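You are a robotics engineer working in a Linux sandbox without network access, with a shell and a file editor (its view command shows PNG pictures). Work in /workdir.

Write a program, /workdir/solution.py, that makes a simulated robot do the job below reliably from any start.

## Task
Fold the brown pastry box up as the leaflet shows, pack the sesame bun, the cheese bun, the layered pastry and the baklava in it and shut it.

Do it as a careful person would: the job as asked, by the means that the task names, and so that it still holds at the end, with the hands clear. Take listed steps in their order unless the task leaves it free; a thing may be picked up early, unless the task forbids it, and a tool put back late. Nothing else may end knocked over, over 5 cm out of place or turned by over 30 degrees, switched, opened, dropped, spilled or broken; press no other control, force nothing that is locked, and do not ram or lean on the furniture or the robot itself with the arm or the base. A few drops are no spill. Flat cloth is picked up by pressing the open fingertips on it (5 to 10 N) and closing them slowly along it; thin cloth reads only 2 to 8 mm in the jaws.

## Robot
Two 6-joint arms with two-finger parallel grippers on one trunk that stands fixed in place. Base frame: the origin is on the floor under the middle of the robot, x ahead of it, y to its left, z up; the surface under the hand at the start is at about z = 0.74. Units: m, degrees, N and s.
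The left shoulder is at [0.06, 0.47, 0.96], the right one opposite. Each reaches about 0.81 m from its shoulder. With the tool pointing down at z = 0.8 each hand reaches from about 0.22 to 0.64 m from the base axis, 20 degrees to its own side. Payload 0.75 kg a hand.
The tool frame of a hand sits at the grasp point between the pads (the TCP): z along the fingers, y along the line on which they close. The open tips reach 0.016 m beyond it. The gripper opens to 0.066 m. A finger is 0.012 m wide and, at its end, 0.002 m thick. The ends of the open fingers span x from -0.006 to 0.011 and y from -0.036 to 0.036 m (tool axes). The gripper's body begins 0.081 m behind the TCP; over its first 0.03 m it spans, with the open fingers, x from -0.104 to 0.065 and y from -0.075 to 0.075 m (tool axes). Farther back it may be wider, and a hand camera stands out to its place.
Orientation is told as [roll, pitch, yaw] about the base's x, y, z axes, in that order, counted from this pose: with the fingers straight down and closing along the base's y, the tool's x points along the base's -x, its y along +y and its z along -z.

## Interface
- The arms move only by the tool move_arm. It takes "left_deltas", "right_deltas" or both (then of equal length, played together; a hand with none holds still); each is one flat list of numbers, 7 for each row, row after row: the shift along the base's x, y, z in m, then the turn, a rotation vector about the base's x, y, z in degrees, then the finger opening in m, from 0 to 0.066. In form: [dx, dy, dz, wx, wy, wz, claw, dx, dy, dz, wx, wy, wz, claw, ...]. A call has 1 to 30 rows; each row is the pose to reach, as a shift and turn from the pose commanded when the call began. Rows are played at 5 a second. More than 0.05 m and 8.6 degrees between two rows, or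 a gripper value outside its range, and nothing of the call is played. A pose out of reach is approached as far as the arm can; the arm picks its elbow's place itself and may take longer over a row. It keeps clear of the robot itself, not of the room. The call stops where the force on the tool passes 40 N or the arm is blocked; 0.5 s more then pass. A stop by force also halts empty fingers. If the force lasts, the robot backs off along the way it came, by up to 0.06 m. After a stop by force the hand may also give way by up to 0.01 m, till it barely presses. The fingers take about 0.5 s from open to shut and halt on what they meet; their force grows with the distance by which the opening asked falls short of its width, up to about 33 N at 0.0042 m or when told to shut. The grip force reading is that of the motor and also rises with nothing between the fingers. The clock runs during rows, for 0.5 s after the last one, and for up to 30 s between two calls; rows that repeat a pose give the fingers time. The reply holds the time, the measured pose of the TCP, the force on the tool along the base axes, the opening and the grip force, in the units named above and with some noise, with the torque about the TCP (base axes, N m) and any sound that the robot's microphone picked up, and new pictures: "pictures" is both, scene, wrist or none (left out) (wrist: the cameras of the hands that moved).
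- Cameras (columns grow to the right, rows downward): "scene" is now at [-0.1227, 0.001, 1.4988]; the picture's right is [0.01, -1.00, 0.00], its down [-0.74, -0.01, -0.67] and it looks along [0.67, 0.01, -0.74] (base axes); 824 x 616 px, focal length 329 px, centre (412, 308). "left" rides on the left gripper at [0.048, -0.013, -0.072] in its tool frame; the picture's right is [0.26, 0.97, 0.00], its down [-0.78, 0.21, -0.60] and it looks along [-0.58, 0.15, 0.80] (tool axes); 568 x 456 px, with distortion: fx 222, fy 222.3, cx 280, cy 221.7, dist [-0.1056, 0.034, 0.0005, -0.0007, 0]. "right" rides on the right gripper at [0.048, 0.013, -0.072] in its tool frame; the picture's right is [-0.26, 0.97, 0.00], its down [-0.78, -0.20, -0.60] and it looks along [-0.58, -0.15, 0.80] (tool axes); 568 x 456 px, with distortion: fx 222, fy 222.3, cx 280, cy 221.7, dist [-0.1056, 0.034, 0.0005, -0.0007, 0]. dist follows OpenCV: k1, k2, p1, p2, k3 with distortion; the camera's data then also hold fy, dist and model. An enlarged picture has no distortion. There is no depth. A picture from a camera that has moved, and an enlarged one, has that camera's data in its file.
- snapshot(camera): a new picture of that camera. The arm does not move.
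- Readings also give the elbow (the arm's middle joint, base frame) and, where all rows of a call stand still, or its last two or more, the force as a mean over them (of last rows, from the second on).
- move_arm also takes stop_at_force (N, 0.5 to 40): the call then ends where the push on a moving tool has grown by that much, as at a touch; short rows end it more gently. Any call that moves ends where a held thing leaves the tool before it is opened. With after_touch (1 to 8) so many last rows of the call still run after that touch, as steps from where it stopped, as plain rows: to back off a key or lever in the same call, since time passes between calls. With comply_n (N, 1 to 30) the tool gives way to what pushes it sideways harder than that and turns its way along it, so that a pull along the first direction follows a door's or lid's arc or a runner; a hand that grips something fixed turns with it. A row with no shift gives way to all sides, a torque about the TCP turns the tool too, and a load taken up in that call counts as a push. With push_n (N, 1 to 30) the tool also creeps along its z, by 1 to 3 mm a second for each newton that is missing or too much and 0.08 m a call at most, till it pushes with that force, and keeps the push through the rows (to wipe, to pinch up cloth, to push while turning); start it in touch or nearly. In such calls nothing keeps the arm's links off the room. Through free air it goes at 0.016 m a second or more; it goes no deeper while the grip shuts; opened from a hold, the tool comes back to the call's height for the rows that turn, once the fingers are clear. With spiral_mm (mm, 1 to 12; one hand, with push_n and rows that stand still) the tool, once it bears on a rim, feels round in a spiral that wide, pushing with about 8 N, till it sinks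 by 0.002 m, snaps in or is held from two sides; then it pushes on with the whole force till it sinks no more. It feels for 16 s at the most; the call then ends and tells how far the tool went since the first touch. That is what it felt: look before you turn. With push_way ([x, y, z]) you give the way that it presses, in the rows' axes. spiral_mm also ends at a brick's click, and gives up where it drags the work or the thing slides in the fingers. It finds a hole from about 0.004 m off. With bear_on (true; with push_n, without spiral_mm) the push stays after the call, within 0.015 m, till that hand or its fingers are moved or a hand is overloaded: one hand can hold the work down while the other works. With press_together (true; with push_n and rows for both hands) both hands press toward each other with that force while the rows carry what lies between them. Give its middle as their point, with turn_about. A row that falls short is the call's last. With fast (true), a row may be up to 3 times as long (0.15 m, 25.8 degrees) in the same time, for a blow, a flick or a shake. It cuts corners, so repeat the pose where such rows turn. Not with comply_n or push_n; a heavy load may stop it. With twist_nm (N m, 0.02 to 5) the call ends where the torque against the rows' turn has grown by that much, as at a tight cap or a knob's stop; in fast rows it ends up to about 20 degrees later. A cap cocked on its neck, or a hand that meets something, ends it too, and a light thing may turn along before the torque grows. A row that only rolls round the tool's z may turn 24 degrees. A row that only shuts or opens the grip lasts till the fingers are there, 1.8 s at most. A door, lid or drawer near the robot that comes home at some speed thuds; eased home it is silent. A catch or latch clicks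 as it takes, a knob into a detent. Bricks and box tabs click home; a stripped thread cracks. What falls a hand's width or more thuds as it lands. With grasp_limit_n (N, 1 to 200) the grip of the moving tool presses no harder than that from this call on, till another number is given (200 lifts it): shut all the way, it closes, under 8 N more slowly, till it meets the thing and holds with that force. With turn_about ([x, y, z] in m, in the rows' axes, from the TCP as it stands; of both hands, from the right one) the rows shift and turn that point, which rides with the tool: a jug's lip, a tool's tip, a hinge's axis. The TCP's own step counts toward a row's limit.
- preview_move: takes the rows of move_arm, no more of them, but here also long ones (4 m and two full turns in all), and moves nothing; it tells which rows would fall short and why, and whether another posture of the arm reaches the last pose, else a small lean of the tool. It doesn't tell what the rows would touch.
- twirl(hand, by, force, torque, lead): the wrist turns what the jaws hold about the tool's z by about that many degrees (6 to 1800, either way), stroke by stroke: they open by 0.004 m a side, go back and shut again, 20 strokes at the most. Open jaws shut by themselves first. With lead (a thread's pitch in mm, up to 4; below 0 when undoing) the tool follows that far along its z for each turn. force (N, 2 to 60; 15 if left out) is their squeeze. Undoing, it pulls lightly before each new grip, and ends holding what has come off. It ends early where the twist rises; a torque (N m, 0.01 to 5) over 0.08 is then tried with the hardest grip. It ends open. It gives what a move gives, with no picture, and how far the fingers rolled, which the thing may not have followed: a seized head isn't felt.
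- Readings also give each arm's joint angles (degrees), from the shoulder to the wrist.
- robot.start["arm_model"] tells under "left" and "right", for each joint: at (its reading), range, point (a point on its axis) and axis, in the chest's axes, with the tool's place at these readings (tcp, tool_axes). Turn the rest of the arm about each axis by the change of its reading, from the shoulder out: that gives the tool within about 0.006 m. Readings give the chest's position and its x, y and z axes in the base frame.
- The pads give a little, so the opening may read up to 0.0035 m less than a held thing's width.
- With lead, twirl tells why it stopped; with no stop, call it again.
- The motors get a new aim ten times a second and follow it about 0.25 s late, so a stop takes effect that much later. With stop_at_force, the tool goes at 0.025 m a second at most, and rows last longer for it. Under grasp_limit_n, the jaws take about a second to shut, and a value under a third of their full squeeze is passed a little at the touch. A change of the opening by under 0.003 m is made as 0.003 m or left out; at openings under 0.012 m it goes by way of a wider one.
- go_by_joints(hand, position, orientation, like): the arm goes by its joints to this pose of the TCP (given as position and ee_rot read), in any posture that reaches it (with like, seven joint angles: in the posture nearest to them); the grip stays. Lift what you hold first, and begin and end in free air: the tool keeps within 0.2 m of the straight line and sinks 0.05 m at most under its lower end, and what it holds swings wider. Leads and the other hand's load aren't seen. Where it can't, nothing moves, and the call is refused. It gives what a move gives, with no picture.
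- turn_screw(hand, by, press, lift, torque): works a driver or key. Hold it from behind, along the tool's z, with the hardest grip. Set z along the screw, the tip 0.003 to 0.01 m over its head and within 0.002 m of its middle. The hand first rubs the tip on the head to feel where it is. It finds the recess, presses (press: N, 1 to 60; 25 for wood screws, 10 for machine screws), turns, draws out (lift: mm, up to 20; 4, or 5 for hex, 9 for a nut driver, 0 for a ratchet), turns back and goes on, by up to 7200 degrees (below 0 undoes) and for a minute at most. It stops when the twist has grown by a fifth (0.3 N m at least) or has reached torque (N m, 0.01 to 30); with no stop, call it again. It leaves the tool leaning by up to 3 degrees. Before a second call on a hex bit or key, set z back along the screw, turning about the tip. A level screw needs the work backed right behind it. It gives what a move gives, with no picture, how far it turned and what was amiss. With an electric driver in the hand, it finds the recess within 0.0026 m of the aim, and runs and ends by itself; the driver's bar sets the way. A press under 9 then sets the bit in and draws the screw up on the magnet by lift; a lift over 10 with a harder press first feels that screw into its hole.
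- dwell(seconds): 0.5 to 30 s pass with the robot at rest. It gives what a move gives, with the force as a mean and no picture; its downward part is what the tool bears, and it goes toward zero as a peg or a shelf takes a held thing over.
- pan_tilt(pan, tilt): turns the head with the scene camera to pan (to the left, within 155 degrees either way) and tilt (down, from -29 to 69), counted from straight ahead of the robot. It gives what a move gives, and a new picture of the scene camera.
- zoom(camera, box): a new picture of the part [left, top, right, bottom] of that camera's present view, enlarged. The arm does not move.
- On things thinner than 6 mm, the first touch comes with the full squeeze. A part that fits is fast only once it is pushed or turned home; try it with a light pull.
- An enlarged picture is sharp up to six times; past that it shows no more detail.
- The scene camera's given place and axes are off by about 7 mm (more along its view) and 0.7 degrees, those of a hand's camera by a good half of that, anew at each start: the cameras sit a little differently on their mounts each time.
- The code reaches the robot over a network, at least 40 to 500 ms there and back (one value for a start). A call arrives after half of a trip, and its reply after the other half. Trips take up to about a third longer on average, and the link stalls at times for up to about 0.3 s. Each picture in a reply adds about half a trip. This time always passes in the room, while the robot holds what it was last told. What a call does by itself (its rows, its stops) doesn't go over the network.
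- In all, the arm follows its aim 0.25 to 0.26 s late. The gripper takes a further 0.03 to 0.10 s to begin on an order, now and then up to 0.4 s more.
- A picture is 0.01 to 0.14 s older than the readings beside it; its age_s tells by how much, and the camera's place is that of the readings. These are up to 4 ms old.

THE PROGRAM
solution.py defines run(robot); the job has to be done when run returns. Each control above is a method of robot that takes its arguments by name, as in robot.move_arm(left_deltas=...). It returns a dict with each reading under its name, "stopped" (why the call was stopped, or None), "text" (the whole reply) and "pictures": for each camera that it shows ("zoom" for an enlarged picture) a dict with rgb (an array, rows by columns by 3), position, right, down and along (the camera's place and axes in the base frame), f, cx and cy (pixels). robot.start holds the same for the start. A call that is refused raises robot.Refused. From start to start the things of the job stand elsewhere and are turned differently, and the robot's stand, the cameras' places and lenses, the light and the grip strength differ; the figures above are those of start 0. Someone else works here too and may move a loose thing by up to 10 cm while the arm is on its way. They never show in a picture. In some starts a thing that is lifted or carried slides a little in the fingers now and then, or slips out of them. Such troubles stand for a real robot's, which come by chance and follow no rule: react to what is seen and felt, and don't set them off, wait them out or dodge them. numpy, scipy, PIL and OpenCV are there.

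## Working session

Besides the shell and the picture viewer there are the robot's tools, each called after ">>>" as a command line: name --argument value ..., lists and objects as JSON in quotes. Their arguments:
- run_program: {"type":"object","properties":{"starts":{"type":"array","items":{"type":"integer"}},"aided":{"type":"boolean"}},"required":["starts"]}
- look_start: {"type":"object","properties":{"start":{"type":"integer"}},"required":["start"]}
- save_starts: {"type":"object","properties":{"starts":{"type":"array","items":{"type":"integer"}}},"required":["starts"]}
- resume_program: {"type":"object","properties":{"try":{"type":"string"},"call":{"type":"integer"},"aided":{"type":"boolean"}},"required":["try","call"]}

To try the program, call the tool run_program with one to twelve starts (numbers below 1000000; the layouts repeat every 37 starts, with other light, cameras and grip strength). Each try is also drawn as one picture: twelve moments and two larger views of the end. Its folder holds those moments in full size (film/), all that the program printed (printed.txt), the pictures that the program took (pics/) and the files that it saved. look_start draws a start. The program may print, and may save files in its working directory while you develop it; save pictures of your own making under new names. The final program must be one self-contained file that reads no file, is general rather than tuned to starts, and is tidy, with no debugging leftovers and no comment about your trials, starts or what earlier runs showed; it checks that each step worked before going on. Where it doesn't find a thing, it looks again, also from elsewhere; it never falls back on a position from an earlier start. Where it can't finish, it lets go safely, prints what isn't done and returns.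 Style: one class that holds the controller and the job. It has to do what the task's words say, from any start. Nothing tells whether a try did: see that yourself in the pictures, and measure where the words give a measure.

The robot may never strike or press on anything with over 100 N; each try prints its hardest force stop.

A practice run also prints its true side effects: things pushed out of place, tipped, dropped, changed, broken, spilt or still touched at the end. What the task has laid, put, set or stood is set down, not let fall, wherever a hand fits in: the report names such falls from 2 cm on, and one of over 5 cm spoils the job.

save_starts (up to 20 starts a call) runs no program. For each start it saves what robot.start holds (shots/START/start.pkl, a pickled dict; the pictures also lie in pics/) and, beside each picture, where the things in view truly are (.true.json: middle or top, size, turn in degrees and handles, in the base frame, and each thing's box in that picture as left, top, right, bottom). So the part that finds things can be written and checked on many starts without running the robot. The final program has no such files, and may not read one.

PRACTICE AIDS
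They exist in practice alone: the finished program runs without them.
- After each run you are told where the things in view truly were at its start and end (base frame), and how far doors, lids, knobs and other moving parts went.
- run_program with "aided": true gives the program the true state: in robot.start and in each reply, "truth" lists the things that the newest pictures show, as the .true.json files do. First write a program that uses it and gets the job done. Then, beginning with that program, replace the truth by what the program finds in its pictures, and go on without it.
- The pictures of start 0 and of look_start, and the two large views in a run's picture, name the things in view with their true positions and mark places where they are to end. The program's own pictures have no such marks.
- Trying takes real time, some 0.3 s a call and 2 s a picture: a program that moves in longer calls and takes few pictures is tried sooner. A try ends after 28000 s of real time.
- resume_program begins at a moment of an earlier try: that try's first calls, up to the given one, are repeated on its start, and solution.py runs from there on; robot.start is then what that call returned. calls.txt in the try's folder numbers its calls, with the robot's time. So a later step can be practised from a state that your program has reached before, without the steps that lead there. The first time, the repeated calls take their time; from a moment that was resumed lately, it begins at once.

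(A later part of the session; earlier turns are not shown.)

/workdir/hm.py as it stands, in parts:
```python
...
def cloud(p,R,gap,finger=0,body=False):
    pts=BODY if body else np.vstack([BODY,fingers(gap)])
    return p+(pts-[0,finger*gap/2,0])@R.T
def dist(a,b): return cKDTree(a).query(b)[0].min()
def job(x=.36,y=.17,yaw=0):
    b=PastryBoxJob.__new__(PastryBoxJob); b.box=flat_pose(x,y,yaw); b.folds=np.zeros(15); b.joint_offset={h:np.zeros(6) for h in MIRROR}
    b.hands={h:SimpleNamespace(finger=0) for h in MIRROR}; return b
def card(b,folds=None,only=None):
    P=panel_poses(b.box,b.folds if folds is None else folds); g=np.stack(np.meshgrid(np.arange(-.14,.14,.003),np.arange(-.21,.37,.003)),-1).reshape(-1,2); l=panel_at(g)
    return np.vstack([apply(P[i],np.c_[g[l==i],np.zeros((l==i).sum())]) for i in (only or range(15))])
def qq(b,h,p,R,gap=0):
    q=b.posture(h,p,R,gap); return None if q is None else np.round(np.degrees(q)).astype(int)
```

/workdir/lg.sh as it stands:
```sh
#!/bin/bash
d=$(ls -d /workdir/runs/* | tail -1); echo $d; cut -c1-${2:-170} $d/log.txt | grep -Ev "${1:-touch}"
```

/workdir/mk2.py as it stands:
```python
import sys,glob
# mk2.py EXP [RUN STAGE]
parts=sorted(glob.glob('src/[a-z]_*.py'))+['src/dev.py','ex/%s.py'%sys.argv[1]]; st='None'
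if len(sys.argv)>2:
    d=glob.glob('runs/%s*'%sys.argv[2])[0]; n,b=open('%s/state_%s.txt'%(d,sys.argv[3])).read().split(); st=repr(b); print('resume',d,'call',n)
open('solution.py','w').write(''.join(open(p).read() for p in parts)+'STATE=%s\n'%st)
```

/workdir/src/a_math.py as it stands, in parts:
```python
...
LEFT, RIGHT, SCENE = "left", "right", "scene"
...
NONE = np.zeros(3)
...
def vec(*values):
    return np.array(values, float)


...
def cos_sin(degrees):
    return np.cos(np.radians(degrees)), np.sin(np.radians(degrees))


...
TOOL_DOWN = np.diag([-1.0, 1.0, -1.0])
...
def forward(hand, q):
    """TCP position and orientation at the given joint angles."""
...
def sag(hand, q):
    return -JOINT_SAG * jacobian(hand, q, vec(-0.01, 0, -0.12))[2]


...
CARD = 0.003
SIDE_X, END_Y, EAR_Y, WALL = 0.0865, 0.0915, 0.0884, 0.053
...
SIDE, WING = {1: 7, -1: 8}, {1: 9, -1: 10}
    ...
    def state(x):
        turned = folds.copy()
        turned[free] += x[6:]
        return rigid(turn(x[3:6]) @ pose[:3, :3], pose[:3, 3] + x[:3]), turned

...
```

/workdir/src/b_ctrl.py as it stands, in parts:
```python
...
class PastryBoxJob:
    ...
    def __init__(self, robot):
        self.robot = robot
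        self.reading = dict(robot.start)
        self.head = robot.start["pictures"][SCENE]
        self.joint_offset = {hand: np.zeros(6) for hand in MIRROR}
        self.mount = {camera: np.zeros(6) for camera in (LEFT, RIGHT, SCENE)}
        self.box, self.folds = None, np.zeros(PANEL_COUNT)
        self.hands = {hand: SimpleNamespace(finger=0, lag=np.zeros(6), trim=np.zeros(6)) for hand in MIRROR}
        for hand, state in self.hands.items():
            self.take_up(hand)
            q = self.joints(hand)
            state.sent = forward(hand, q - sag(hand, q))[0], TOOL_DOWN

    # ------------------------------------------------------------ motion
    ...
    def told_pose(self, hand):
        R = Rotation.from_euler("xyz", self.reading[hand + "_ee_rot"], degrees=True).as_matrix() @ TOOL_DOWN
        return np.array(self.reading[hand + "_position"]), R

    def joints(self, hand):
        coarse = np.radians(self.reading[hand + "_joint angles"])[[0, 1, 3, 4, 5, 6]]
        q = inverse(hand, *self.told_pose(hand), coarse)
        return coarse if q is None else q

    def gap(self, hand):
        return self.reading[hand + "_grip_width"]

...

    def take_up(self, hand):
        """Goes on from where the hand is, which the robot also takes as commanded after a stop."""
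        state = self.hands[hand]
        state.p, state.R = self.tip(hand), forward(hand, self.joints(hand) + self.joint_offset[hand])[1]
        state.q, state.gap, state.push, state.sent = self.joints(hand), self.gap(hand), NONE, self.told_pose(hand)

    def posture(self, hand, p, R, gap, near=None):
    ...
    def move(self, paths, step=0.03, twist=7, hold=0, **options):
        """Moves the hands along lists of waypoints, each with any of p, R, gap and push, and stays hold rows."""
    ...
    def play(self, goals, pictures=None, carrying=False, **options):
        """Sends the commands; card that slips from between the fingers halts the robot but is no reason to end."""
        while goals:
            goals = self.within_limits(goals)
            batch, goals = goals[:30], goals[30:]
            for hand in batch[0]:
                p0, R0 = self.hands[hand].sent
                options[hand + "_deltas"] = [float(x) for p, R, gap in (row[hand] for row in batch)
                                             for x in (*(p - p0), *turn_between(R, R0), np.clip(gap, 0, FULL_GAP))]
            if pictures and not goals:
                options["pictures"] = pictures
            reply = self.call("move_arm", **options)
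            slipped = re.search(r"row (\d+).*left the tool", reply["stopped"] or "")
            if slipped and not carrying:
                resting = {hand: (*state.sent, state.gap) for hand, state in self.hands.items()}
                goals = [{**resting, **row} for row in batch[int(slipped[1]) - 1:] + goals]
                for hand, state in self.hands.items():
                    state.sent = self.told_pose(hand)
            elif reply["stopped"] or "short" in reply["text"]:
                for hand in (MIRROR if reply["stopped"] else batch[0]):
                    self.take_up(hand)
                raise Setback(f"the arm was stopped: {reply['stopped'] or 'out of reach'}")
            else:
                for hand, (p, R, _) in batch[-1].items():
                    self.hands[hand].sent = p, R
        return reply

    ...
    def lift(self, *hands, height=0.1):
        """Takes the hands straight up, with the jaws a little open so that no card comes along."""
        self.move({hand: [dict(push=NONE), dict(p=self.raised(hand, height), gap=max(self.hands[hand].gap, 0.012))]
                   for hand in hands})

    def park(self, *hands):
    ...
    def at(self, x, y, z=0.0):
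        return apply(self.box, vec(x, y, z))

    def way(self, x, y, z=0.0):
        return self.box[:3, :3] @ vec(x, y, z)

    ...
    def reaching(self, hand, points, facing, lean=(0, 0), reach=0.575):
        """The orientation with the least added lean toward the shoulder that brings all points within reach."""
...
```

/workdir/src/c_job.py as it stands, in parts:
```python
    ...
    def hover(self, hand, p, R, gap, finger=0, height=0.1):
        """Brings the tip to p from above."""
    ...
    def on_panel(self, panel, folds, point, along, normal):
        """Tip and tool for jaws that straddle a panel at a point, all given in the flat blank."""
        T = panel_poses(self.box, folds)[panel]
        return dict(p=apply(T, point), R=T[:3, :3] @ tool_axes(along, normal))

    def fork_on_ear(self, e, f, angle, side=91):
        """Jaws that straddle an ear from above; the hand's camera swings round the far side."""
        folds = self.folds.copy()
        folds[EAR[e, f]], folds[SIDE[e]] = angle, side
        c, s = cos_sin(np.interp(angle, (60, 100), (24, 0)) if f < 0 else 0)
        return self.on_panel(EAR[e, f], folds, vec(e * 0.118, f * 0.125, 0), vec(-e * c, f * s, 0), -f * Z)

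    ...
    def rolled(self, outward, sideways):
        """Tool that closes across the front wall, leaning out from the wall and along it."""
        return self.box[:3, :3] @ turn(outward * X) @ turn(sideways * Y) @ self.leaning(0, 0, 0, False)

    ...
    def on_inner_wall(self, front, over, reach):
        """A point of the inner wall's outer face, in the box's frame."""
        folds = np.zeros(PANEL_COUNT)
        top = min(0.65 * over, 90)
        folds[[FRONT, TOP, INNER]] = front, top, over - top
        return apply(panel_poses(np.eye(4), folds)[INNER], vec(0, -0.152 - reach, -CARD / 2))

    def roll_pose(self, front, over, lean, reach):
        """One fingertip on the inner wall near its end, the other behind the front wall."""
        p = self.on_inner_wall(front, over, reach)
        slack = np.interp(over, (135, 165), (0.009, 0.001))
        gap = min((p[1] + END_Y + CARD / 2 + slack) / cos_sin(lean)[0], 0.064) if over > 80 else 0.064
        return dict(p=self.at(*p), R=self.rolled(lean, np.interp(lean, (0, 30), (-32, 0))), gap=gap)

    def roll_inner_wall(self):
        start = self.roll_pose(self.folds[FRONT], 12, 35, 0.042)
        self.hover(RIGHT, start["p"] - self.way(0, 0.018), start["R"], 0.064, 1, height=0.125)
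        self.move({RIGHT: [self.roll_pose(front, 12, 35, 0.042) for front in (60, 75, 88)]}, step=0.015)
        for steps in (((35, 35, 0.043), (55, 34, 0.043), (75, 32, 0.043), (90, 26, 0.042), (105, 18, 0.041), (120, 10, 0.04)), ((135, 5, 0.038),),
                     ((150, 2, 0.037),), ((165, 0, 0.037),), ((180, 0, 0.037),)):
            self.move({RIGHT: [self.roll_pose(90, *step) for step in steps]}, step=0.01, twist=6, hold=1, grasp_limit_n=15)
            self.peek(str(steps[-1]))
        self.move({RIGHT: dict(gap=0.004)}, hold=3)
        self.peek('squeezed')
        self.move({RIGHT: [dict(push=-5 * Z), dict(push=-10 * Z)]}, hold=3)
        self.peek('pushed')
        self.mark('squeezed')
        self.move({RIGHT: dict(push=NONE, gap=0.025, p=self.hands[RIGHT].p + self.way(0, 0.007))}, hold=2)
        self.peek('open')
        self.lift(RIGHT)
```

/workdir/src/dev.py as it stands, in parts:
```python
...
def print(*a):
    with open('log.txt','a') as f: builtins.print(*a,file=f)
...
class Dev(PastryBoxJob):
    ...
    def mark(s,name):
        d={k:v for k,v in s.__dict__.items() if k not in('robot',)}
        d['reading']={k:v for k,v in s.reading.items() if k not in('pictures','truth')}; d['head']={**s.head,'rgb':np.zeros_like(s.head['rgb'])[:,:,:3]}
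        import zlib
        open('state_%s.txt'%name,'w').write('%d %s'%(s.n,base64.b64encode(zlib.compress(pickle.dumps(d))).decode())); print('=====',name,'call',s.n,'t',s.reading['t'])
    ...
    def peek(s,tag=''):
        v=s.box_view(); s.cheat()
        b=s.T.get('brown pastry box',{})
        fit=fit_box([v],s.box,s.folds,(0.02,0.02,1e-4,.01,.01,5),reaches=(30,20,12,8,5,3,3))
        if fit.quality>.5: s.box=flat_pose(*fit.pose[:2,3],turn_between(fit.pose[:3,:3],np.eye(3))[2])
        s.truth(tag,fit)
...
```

```bash
cd /workdir; python3 - <<'E'
s=open('src/b_ctrl.py').read()
s=s.replace('''        for hand, state in self.hands.items():
            self.take_up(hand)
            q = self.joints(hand)
            state.sent = forward(hand, q - sag(hand, q))[0], TOOL_DOWN
''','''        for hand, state in self.hands.items():
            self.take_up(hand)
            state.sent = state.sent[0], TOOL_DOWN
''')
s=s.replace('''        state.q, state.gap, state.push, state.sent = self.joints(hand), self.gap(hand), NONE, self.told_pose(hand)
''','''        state.q, state.gap, state.push, state.sent = self.joints(hand), self.gap(hand), NONE, self.resting_command(hand)
''')
s=s.replace('''    def take_up(self, hand):
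        """Goes on from where the hand is, which the robot also takes as commanded after a stop."""
''','''    def resting_command(self, hand):
        """The command that keeps the hand where it is; the robot falls back on it after a stop."""
        q = self.joints(hand)
        return forward(hand, q - sag(hand, q))

    def take_up(self, hand):
        """Goes on from where the hand is."""
''')
s=s.replace("                    state.sent = self.told_pose(hand)\n","                    state.sent = self.resting_command(hand)\n")
open('src/b_ctrl.py','w').write(s)
E
cat > ex/c14.py <<'E'
def experiment(b):
    b.quiet=False
    b.move({RIGHT: dict(push=NONE)},hold=1)
    for lim in (22,200):
        b.move({RIGHT: dict(gap=0.0)},hold=8,grasp_limit_n=lim); b.peek('sq')
    b.move({RIGHT: dict(gap=0.025)},hold=3); b.peek('open')
    b.lift(RIGHT); b.park(LEFT,RIGHT); b.peek('done'); b.mark('back')
E
python3 mk2.py c14 044 squeezed
```

```text
resume runs/044_start7 call 209
```

>>> resume_program --try "runs/044_start7" --call 209 --aided true

```text
start 7: the program ran to its end; ended at 472 s after 11 calls; force stops 0; side effects: none; picture: runs/045_start7/film.png
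truly, at the start (base frame, m): brown pastry box middle [0.502, 0.209, 0.741], turned 5.0 degrees; sesame bun middle [0.556, -0.139, 0.759], turned 137.0 degrees; brown pastry box inside top [0.502, 0.211, 0.743], turned 5.0 degrees; cheese bun middle [0.425, -0.159, 0.759], turned 137.0 degrees; layered pastry middle [0.496, -0.083, 0.757], turned 137.0 degrees; baklava middle [0.484, -0.215, 0.756], turned 137.0 degrees; brown pastry box left front ear middle [0.401, 0.082, 0.741], turned to -0.0 degrees (shut 90.0, open 0.0); brown pastry box left side middle [0.39, 0.199, 0.741], turned to 0.0 degrees (shut 90.0, open 0.0); brown pastry box front wall middle [0.514, 0.092, 0.741], turned to -0.0 degrees (shut 90.0, open 0.0); brown pastry box wall top middle [0.517, 0.062, 0.741], turned to -0.0 degrees (shut 90.0, open 0.0); brown pastry box inner wall middle [0.519, 0.033, 0.741], turned to -0.0 degrees (shut 90.0, open 0.0); brown pastry box left back ear middle [0.379, 0.316, 0.741], turned to 0.0 degrees (shut 90.0, open 0.0); pastry pan middle [0.49, -0.149, 0.744], turned 137.0 degrees; brown pastry box back wall middle [0.491, 0.327, 0.741], turned to -0.0 degrees (shut 90.0, open 0.0); brown pastry box right front ear middle [0.626, 0.103, 0.741], turned to -0.0 degrees (shut 90.0, open 0.0); brown pastry box right side middle [0.615, 0.22, 0.741], turned to 0.0 degrees (shut 90.0, open 0.0)
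truly, at the end (base frame, m): brown pastry box middle [0.357, 0.143, 0.741], turned 2.0 degrees; sesame bun middle [0.556, -0.139, 0.759], turned 137.0 degrees; brown pastry box inside top [0.357, 0.145, 0.743], turned 2.0 degrees; cheese bun middle [0.425, -0.159, 0.759], turned 137.0 degrees; layered pastry middle [0.496, -0.083, 0.757], turned 137.0 degrees; baklava middle [0.484, -0.215, 0.756], turned 137.0 degrees; brown pastry box lid flap middle [0.343, 0.482, 0.742], turned to -0.0 degrees (shut 90.0, open 0.0); brown pastry box lid middle [0.348, 0.374, 0.742], turned to 0.0 degrees (shut 90.0, open 0.0); brown pastry box left lid wing middle [0.245, 0.373, 0.742], turned to 0.0 degrees (shut 90.0, open 0.0); brown pastry box right lid wing middle [0.45, 0.382, 0.742], turned to 0.1 degrees (shut 90.0, open 0.0); brown pastry box left back ear middle [0.296, 0.229, 0.768], turned to 88.8 degrees (shut 90.0, open 0.0); brown pastry box back wall middle [0.352, 0.261, 0.741], turned to -0.0 degrees (shut 90.0, open 0.0); brown pastry box right back ear middle [0.411, 0.235, 0.768], turned to 87.7 degrees (shut 90.0, open 0.0); brown pastry box left side middle [0.271, 0.139, 0.768], turned to 90.1 degrees (shut 90.0, open 0.0); brown pastry box right side middle [0.444, 0.146, 0.768], turned to 90.1 degrees (shut 90.0, open 0.0); pastry pan middle [0.49, -0.149, 0.744], turned 137.0 degrees
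truly, parts that move: brown pastry box left front ear turns from 90 (shut) to 0 (open) degrees: -0 at the start, -42.8 to 152.7 on the way, 87.4 at the end; brown pastry box left side turns from 90 (shut) to 0 (open) degrees: 0 at the start, 0 to 94 on the way, 90.1 at the end; brown pastry box front wall turns from 90 (shut) to 0 (open) degrees: -0 at the start, -4.7 to 90.7 on the way, 51.5 at the end; brown pastry box wall top turns from 90 (shut) to 0 (open) degrees: -0 at the start, -0.6 to 97.4 on the way, 56.8 at the end; brown pastry box inner wall turns from 90 (shut) to 0 (open) degrees: -0 at the start, -0.5 to 67.4 on the way, 37.6 at the end; brown pastry box left back ear turns from 90 (shut) to 0 (open) degrees: 0 at the start, -42.8 to 155.1 on the way, 88.8 at the end; brown pastry box back wall turns from 90 (shut) to 0 (open) degrees: -0 at the start, -0.5 to 0.9 on the way, -0 at the end; brown pastry box right front ear turns from 90 (shut) to 0 (open) degrees: -0 at the start, -44.3 to 153.6 on the way, 87.6 at the end
```

```bash
cd /workdir && ./lg.sh '^shot|hover|press_down|drag' 190 | sed 's/est-true.* q / q /'
```

```text
/workdir/runs/045_start7
[210] experiment:989 r B [  3.7 -77.3  37.1] err [ 7.6  7.7 19.6] F [ -4.5 -12.9   2.4] g 16.8 q [ 72  57  57 -40  58  89]
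[211] experiment:991 r B [  4.3 -76.4  37. ] err [ 8.2  8.6 19.5] F [ -4.8 -13.1   2.7] g 16.6 q [ 72  57  56 -40  58  89]
  > sq [212] true [0.359, 0.146, 0.741] 3.0 tilt 0  q 0.88 fw=89 top=96 in=63 S+=90 S-=90 E+f=90 E+b=88 E-f=90 E-b=89
[213] experiment:991 r B [  4.2 -76.5  37.1] err [ 8.7  9.2 19.6] F [-1.7 -7.4  3.7] g 16.1 q [ 72  57  56 -40  58  89]
  > sq [214] true [0.359, 0.147, 0.741] 3.0 tilt 0  q 0.88 fw=90 top=92 in=67 S+=90 S-=90 E+f=90 E+b=88 E-f=90 E-b=89
[215] experiment:992 r B [  0.5 -75.1  46.5] err [ 5.5 11.3 29. ] F [2.4 9.1 0.2] g 25.3 q [ 72  54  61 -41  55  90]
  > open [216] true [0.358, 0.143, 0.741] 2.0 tilt 0  q 0.89 fw=86 top=82 in=52 S+=90 S-=90 E+f=89 E+b=88 E-f=89 E-b=89
RESYNC left [ 3.1 -2.4  8.1]
RESYNC right [ 2.4  6.4 19.8]
  > done [220] true [0.357, 0.143, 0.741] 2.0 tilt 0  q 0.86 fw=52 top=57 in=38 S+=90 S-=90 E+f=88 E+b=88 E-f=87 E-b=89
===== back call 220 t 471.7
```

```bash
cd /workdir && python3 - <<'E'
s=open('src/c_job.py').read()
a=s.index("    def roll_pose(")
s=s[:a]+'''    def roll_pose(self, front, over, lean, reach):
        """One fingertip on the inner wall near its end, the other behind the front wall."""
        p, (c, s) = self.on_inner_wall(front, over, reach), cos_sin(over)
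        slack = np.interp(over, (135, 165), (0.008, 0.001))
        gap = min((p[1] + END_Y + CARD / 2 + slack) / cos_sin(lean)[0], 0.064) if over > 80 else 0.064
        push = self.way(0, c, -s) * np.interp(over, (20, 60, 140, 165), (0, 4, 4, 0))
        return dict(p=self.at(*p), R=self.rolled(lean, np.interp(lean, (0, 30), (-32, 0))), gap=gap, push=push)

    def roll_inner_wall(self):
        start = self.roll_pose(self.folds[FRONT], 12, 35, 0.042)
        self.hover(RIGHT, start["p"] - self.way(0, 0.018), start["R"], 0.064, 1, height=0.125)
        self.move({RIGHT: [self.roll_pose(front, 12, 35, 0.042) for front in (60, 75, 88)]}, step=0.015)
        for steps in (((35, 35, 0.043), (55, 34, 0.043), (75, 32, 0.043), (90, 26, 0.042), (105, 18, 0.042), (120, 10, 0.042)), ((135, 5, 0.042),),
                     ((150, 2, 0.042),), ((160, 0, 0.04),), ((170, 0, 0.036),), ((180, 0, 0.032),)):
            self.move({RIGHT: [self.roll_pose(90, *step) for step in steps]}, step=0.01, twist=6, hold=1, grasp_limit_n=200)
            self.peek(str(steps[-1]))
        self.move({RIGHT: dict(gap=0.004)}, hold=3)
        self.peek('squeezed')
        self.mark('squeezed')
        self.move({RIGHT: dict(gap=0.012, p=self.hands[RIGHT].p + self.way(0, 0.002))}, hold=2)
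        self.peek('eased')
        self.move({RIGHT: dict(push=NONE, gap=0.025, p=self.hands[RIGHT].p + self.way(0, 0.006))}, hold=2)
        self.peek('open')
        self.lift(RIGHT)
'''
s=s.replace("side=91)","side=94)").replace("top = min(0.65 * over, 90)","top = min(0.8 * over, 90)")
open('src/c_job.py','w').write(s)
E
python3 mk2.py c12 044 roll
```

```text
resume runs/044_start7 call 191
```

>>> resume_program --try "runs/044_start7" --call 191 --aided true

```text
start 7: the program ran to its end; ended at 467 s after 26 calls; force stops 0; side effects: none; picture: runs/046_start7/film.png
truly, at the start (base frame, m): brown pastry box middle [0.502, 0.209, 0.741], turned 5.0 degrees; sesame bun middle [0.556, -0.139, 0.759], turned 137.0 degrees; brown pastry box inside top [0.502, 0.211, 0.743], turned 5.0 degrees; cheese bun middle [0.425, -0.159, 0.759], turned 137.0 degrees; layered pastry middle [0.496, -0.083, 0.757], turned 137.0 degrees; baklava middle [0.484, -0.215, 0.756], turned 137.0 degrees; brown pastry box left front ear middle [0.401, 0.082, 0.741], turned to -0.0 degrees (shut 90.0, open 0.0); brown pastry box left side middle [0.39, 0.199, 0.741], turned to 0.0 degrees (shut 90.0, open 0.0); brown pastry box front wall middle [0.514, 0.092, 0.741], turned to -0.0 degrees (shut 90.0, open 0.0); brown pastry box wall top middle [0.517, 0.062, 0.741], turned to -0.0 degrees (shut 90.0, open 0.0); brown pastry box inner wall middle [0.519, 0.033, 0.741], turned to -0.0 degrees (shut 90.0, open 0.0); brown pastry box left back ear middle [0.379, 0.316, 0.741], turned to 0.0 degrees (shut 90.0, open 0.0); pastry pan middle [0.49, -0.149, 0.744], turned 137.0 degrees; brown pastry box back wall middle [0.491, 0.327, 0.741], turned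 to -0.0 degrees (shut 90.0, open 0.0); brown pastry box right front ear middle [0.626, 0.103, 0.741], turned to -0.0 degrees (shut 90.0, open 0.0); brown pastry box right side middle [0.615, 0.22, 0.741], turned to 0.0 degrees (shut 90.0, open 0.0)
truly, at the end (base frame, m): brown pastry box middle [0.355, 0.142, 0.741], turned 0.0 degrees; sesame bun middle [0.556, -0.139, 0.759], turned 137.0 degrees; brown pastry box inside top [0.355, 0.143, 0.743], turned 0.0 degrees; cheese bun middle [0.425, -0.159, 0.759], turned 137.0 degrees; layered pastry middle [0.496, -0.083, 0.757], turned 137.0 degrees; baklava middle [0.484, -0.215, 0.756], turned 137.0 degrees; brown pastry box lid flap middle [0.353, 0.481, 0.742], turned to -0.0 degrees (shut 90.0, open 0.0); brown pastry box lid middle [0.354, 0.373, 0.742], turned to 0.0 degrees (shut 90.0, open 0.0); brown pastry box left lid wing middle [0.251, 0.375, 0.742], turned to 0.0 degrees (shut 90.0, open 0.0); brown pastry box right lid wing middle [0.456, 0.377, 0.742], turned to 0.1 degrees (shut 90.0, open 0.0); brown pastry box left back ear middle [0.298, 0.23, 0.768], turned to 88.8 degrees (shut 90.0, open 0.0); brown pastry box back wall middle [0.354, 0.26, 0.741], turned to -0.0 degrees (shut 90.0, open 0.0); brown pastry box right back ear middle [0.412, 0.231, 0.768], turned to 87.8 degrees (shut 90.0, open 0.0); brown pastry box left side middle [0.269, 0.141, 0.768], turned to 90.4 degrees (shut 90.0, open 0.0); brown pastry box right side middle [0.442, 0.142, 0.768], turned to 90.0 degrees (shut 90.0, open 0.0); pastry pan middle [0.49, -0.149, 0.744], turned 137.0 degrees
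truly, parts that move: brown pastry box left front ear turns from 90 (shut) to 0 (open) degrees: -0 at the start, -42.8 to 152.7 on the way, 89.6 at the end; brown pastry box left side turns from 90 (shut) to 0 (open) degrees: 0 at the start, 0 to 94 on the way, 90.4 at the end; brown pastry box front wall turns from 90 (shut) to 0 (open) degrees: -0 at the start, -4.7 to 90.7 on the way, 89.8 at the end; brown pastry box wall top turns from 90 (shut) to 0 (open) degrees: -0 at the start, -0.6 to 98 on the way, 69.7 at the end; brown pastry box inner wall turns from 90 (shut) to 0 (open) degrees: -0 at the start, -0.5 to 109.6 on the way, 108.4 at the end; brown pastry box left back ear turns from 90 (shut) to 0 (open) degrees: 0 at the start, -42.8 to 155.1 on the way, 88.8 at the end; brown pastry box back wall turns from 90 (shut) to 0 (open) degrees: -0 at the start, -0.5 to 0.9 on the way, -0 at the end; brown pastry box right front ear turns from 90 (shut) to 0 (open) degrees: -0 at the start, -44.3 to 153.6 on the way, 89.6 at the end
```

```bash
cd /workdir && ./lg.sh '^shot|hover|press_down|drag' 190 | sed 's/est-true.* q / q /'
```

```text
/workdir/runs/046_start7
[194] roll_inner_wall:904 r B [  0.7 -87.2 104.2] err [ 0.7 -0.7  0.6] F [-3.4 -6.3  1.2] g 65.5 q [53 37 86 34 33 25]
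[195] roll_inner_wall:907 r B [  1.8 -48.5  35.4] err [ 1.8 -1.6  0.6] F [-1.8 -5.7  4.5] g 55.7 q [ 68  53  62 -25  48  81]
  > (120, 10, 0.042) [196] true [0.356, 0.142, 0.741] 1.0 tilt 0  q 0.87 fw=90 top=98 in=24 S+=90 S-=90 E+f=90 E+b=88 E-f=92 E-b=89
[197] roll_inner_wall:907 r B [  2.5 -55.4  26.8] err [ 2.5 -2.1  1. ] F [-2.9 -5.4  4.9] g 47.8 q [ 70  56  59 -33  53  86]
  > (135, 5, 0.042) [198] true [0.356, 0.142, 0.741] 1.0 tilt 0  q 0.88 fw=90 top=98 in=38 S+=90 S-=90 E+f=90 E+b=88 E-f=92 E-b=89
[199] roll_inner_wall:907 r B [  2.2 -59.9  24.8] err [2.2 1.8 5.9] F [-2.5 -5.8  3.9] g 36.1 q [ 72  58  57 -37  56  88]
  > (150, 2, 0.042) [200] true [0.356, 0.142, 0.741] 1.0 tilt 0  q 0.86 fw=90 top=98 in=46 S+=90 S-=90 E+f=90 E+b=88 E-f=90 E-b=89
STOPPED stopped in row 2 (right hand): the held thing left the tool; the commanded pose is now the measured one []
[202] roll_inner_wall:907 r B [  2.3 -68.6  22.6] err [2.3 0.3 5.1] F [-1.7 -5.6  5.4] g 25.1 q [ 73  59  56 -40  58  90]
  > (160, 0, 0.04) [203] true [0.356, 0.142, 0.741] 1.0 tilt 0  q 0.88 fw=90 top=98 in=58 S+=90 S-=90 E+f=90 E+b=88 E-f=90 E-b=89
[204] roll_inner_wall:907 r B [  2.2 -72.8  22.6] err [2.2 3.5 3.3] F [ 3.7  6.9 -3.5] g 20.9 q [ 72  58  57 -40  57  90]
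  > (170, 0, 0.036) [205] true [0.356, 0.142, 0.741] 1.0 tilt 0  q 0.90 fw=89 top=93 in=68 S+=90 S-=90 E+f=90 E+b=88 E-f=90 E-b=89
[206] roll_inner_wall:907 r B [  1.6 -81.9  24.7] err [1.6 0.6 2.2] F [ 0.3  5.2 -3.7] g 12.2 q [ 72  57  59 -40  57  90]
  > (180, 0, 0.032) [207] true [0.356, 0.142, 0.741] 0.0 tilt 0  q 0.87 fw=90 top=71 in=103 S+=90 S-=90 E+f=90 E+b=88 E-f=90 E-b=89
[208] roll_inner_wall:909 r B [  2.4 -84.5  24.3] err [ 1.8 -2.8  1.8] F [ -7.  -16.    7.7] g 8.3 q [ 72  58  58 -40  58  89]
  > squeezed [209] true [0.356, 0.142, 0.741] 0.0 tilt 0  q 0.89 fw=90 top=70 in=110 S+=90 S-=90 E+f=90 E+b=88 E-f=90 E-b=89
===== squeezed call 209 t 453.9
[210] roll_inner_wall:912 r B [  2.8 -81.2  22.9] err [ 2.2 -1.4  0.4] F [ 1.6  3.8 -1.6] g 12.6 q [ 72  58  58 -40  58  89]
  > eased [211] true [0.356, 0.142, 0.741] 0.0 tilt 0  q 0.89 fw=90 top=70 in=109 S+=90 S-=90 E+f=90 E+b=88 E-f=90 E-b=89
[212] roll_inner_wall:914 r B [  2.7 -73.5  23. ] err [2.1 0.4 0.5] F [ 2.3  8.  -2.5] g 25.5 q [ 72  58  58 -40  57  90]
  > open [213] true [0.356, 0.142, 0.741] 0.0 tilt 0  q 0.87 fw=90 top=70 in=109 S+=90 S-=90 E+f=90 E+b=88 E-f=90 E-b=89
  > done [217] true [0.355, 0.142, 0.741] 0.0 tilt 0  q 0.75 fw=90 top=70 in=108 S+=90 S-=90 E+f=90 E+b=88 E-f=90 E-b=89
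===== back call 217 t 466.0
```

```bash
cd /workdir; cat >> src/c_job.py <<'E'

    def lid_folds(self, rise, **others):
        """The creases with the lid at an angle to the table, the back wall taking most of it."""
        folds = self.folds.copy()
        folds[BACK] = np.interp(rise, (0, 75, 130), (0, 55, 90))
        folds[LID] = rise - folds[BACK]
        return folds

    def fork_on_wing(self, e, angle, folds):
        """Jaws that straddle a wing from above, tilted away from the lid."""
        folds = folds.copy()
        folds[WING[e]], (c, s) = angle, cos_sin(20)
        return self.on_panel(WING[e], folds, vec(e * 0.111, 0.285, 0), vec(-e * s, -c, 0), -e * Z)

    def fork_on_flap(self, angle, folds):
        folds = folds.copy()
        folds[FLAP] = angle
        return self.on_panel(FLAP, folds, vec(0, 0.346, 0), -Y, -Z)
E
cat > t11.py <<'E'
from hm import *
b=job(.355,.142); b.folds[[1,2,3,7,8]]=90; b.folds[11:]=88
R=b.reaching(RIGHT,[b.at(0,-.01)],0,(0,-30)); H=cloud(b.at(0,-.01,.005),R,0); print('holder',qq(b,RIGHT,b.at(0,-.01,.005),R),R[:,2],dist(card(b,only=[1,2,3,7,8]),H))
for lam in (75,):
  F=b.lid_folds(lam)
  for e in (1,-1):
    for w in (0,30,60,90,120,135,145):
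        g=b.fork_on_wing(e,w,F); c=cloud(g['p'],g['R'],.003)
        print(lam,e,w,qq(b,LEFT,g['p'],g['R']),'lid %.3f holder %.3f maxx %.2f'%(dist(card(b,F,only=[LID,FLAP]),c),dist(H,c),c[:,0].max()),'facing',-g['R'][:,0])
b.folds[[9,10]]=100
for lam,f in ((75,0),(65,30),(45,70),(25,105),(15,125),(12,135),(5,140)):
    F=b.lid_folds(lam); g=b.fork_on_flap(f,F); c=cloud(g['p'],g['R'],.003)
    print(lam,f,qq(b,LEFT,g['p'],g['R']),'%.3f %.3f'%(dist(card(b,F,only=[LID,9,10,12,14,7,8]),c),dist(H,c)),-g['R'][:,0])
for fold in (30,40,50):
    F=b.folds.copy(); F[BACK]=90; F[LID]=fold; F[[9,10]]=0; print(fold,dist(card(b,F,only=[LID,FLAP,9,10]),H))
E
python3 t11.py
```

```text
holder [59 63 50 23 41 45] [ 0.   0.5 -0.8] 0.011918636621546429
75 1 0 [14 31 73 19 93  9] lid 0.024 holder 0.180 maxx 0.62 facing [ 0.9 -0.1 -0.3]
75 1 30 [ 20  30  71  10  93 -13] lid 0.024 holder 0.168 maxx 0.61 facing [ 0.8 -0.5 -0.2]
75 1 60 [ 25  26  77   2  87 -36] lid 0.024 holder 0.154 maxx 0.55 facing [ 0.5 -0.9 -0.1]
75 1 90 [ 30  18  89  -4  76 -59] lid 0.023 holder 0.139 maxx 0.51 facing [ 0.  -1.  -0.1]
75 1 120 [ 32   9 102  -8  62 -83] lid 0.010 holder 0.136 maxx 0.49 facing [-0.5 -0.9 -0.1]
75 1 135 [ 32   5 109  -8  54 -97] lid 0.001 holder 0.139 maxx 0.47 facing [-0.7 -0.7 -0.2]
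75 1 145 [  31    2  113   -7   49 -108] lid 0.001 holder 0.144 maxx 0.46 facing [-0.8 -0.6 -0.2]
75 -1 0 [  48  -32  148   -8   40 -125] lid 0.025 holder 0.178 maxx 0.27 facing [-0.9 -0.1 -0.3]
75 -1 30 [ 54 -23 139 -14  51 -86] lid 0.025 holder 0.166 maxx 0.29 facing [-0.8 -0.5 -0.2]
75 -1 60 [ 52 -13 129 -11  61 -62] lid 0.025 holder 0.153 maxx 0.32 facing [-0.5 -0.9 -0.1]
75 -1 90 [ 46  -6 120  -4  69 -43] lid 0.023 holder 0.138 maxx 0.35 facing [-0.  -1.  -0.1]
75 -1 120 [ 38   0 114   4  75 -25] lid 0.010 holder 0.137 maxx 0.39 facing [ 0.5 -0.9 -0.1]
75 -1 135 [ 33   2 113   8  77 -16] lid 0.001 holder 0.138 maxx 0.42 facing [ 0.7 -0.7 -0.2]
75 -1 145 [ 31   3 112  11  78 -10] lid 0.001 holder 0.143 maxx 0.43 facing [ 0.8 -0.6 -0.2]
75 0 [ 18  -7 112  15  71  14] 0.028 0.203 [ 1. -0. -0.]
65 30 [ 26  -3 109  -5  76  28] 0.028 0.208 [ 1. -0. -0.]
45 70 [ 30   4 115 -22  76  38] 0.027 0.172 [ 1. -0. -0.]
25 105 [ 32  16 120 -35  72  51] 0.025 0.146 [ 1. -0. -0.]
15 125 [ 34  27 119 -42  73  61] 0.020 0.109 [ 1. -0. -0.]
12 135 [ 36  34 116 -44  77  65] 0.017 0.077 [ 1. -0. -0.]
5 140 [ 35  36 116 -45  73  67] 0.015 0.079 [ 1. -0. -0.]
30 0.040543706460437375
40 0.017285263846914468
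50 0.0011559897512415885
```

```bash
cd /workdir && ls && wc -l src/*.py ex/*.py && cat mk2.py lg.sh
```

```text
an1.py
an2.py
cam.py
err007.pkl
ex
hm.py
lg.sh
lib0.py
lib1.py
m.png
mk.py
mk.sh
mk2.py
mont.py
pics
runs
shots
solution.py
src
st1.py
start0
summ.py
t1.py
t10.py
t11.py
t2.py
t3.py
t4.py
t5.py
t6.py
t7.py
t8.py
t9.py
vis.py
  378 src/a_math.py
  359 src/b_ctrl.py
  197 src/c_job.py
   71 src/dev.py
   14 ex/a1.py
   33 ex/a10.py
   34 ex/a11.py
   18 ex/a2.py
   19 ex/a3.py
   27 ex/a4.py
   20 ex/a5.py
   16 ex/a6.py
   23 ex/a7.py
   28 ex/a8.py
   24 ex/a9.py
   16 ex/b1.py
   10 ex/c1.py
   14 ex/c10.py
   23 ex/c11.py
    3 ex/c12.py
   13 ex/c13.py
    7 ex/c14.py
    9 ex/c2.py
    8 ex/c3.py
   13 ex/c4.py
   13 ex/c5.py
   11 ex/c6.py
    3 ex/c7.py
    5 ex/c8.py
    2 ex/c9.py
 1411 total
import sys,glob
# mk2.py EXP [RUN STAGE]
parts=sorted(glob.glob('src/[a-z]_*.py'))+['src/dev.py','ex/%s.py'%sys.argv[1]]; st='None'
if len(sys.argv)>2:
    d=glob.glob('runs/%s*'%sys.argv[2])[0]; n,b=open('%s/state_%s.txt'%(d,sys.argv[3])).read().split(); st=repr(b); print('resume',d,'call',n)
open('solution.py','w').write(''.join(open(p).read() for p in parts)+'STATE=%s\n'%st)
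#!/bin/bash
d=$(ls -d /workdir/runs/* | tail -1); echo $d; cut -c1-${2:-170} $d/log.txt | grep -Ev "${1:-touch}"
```

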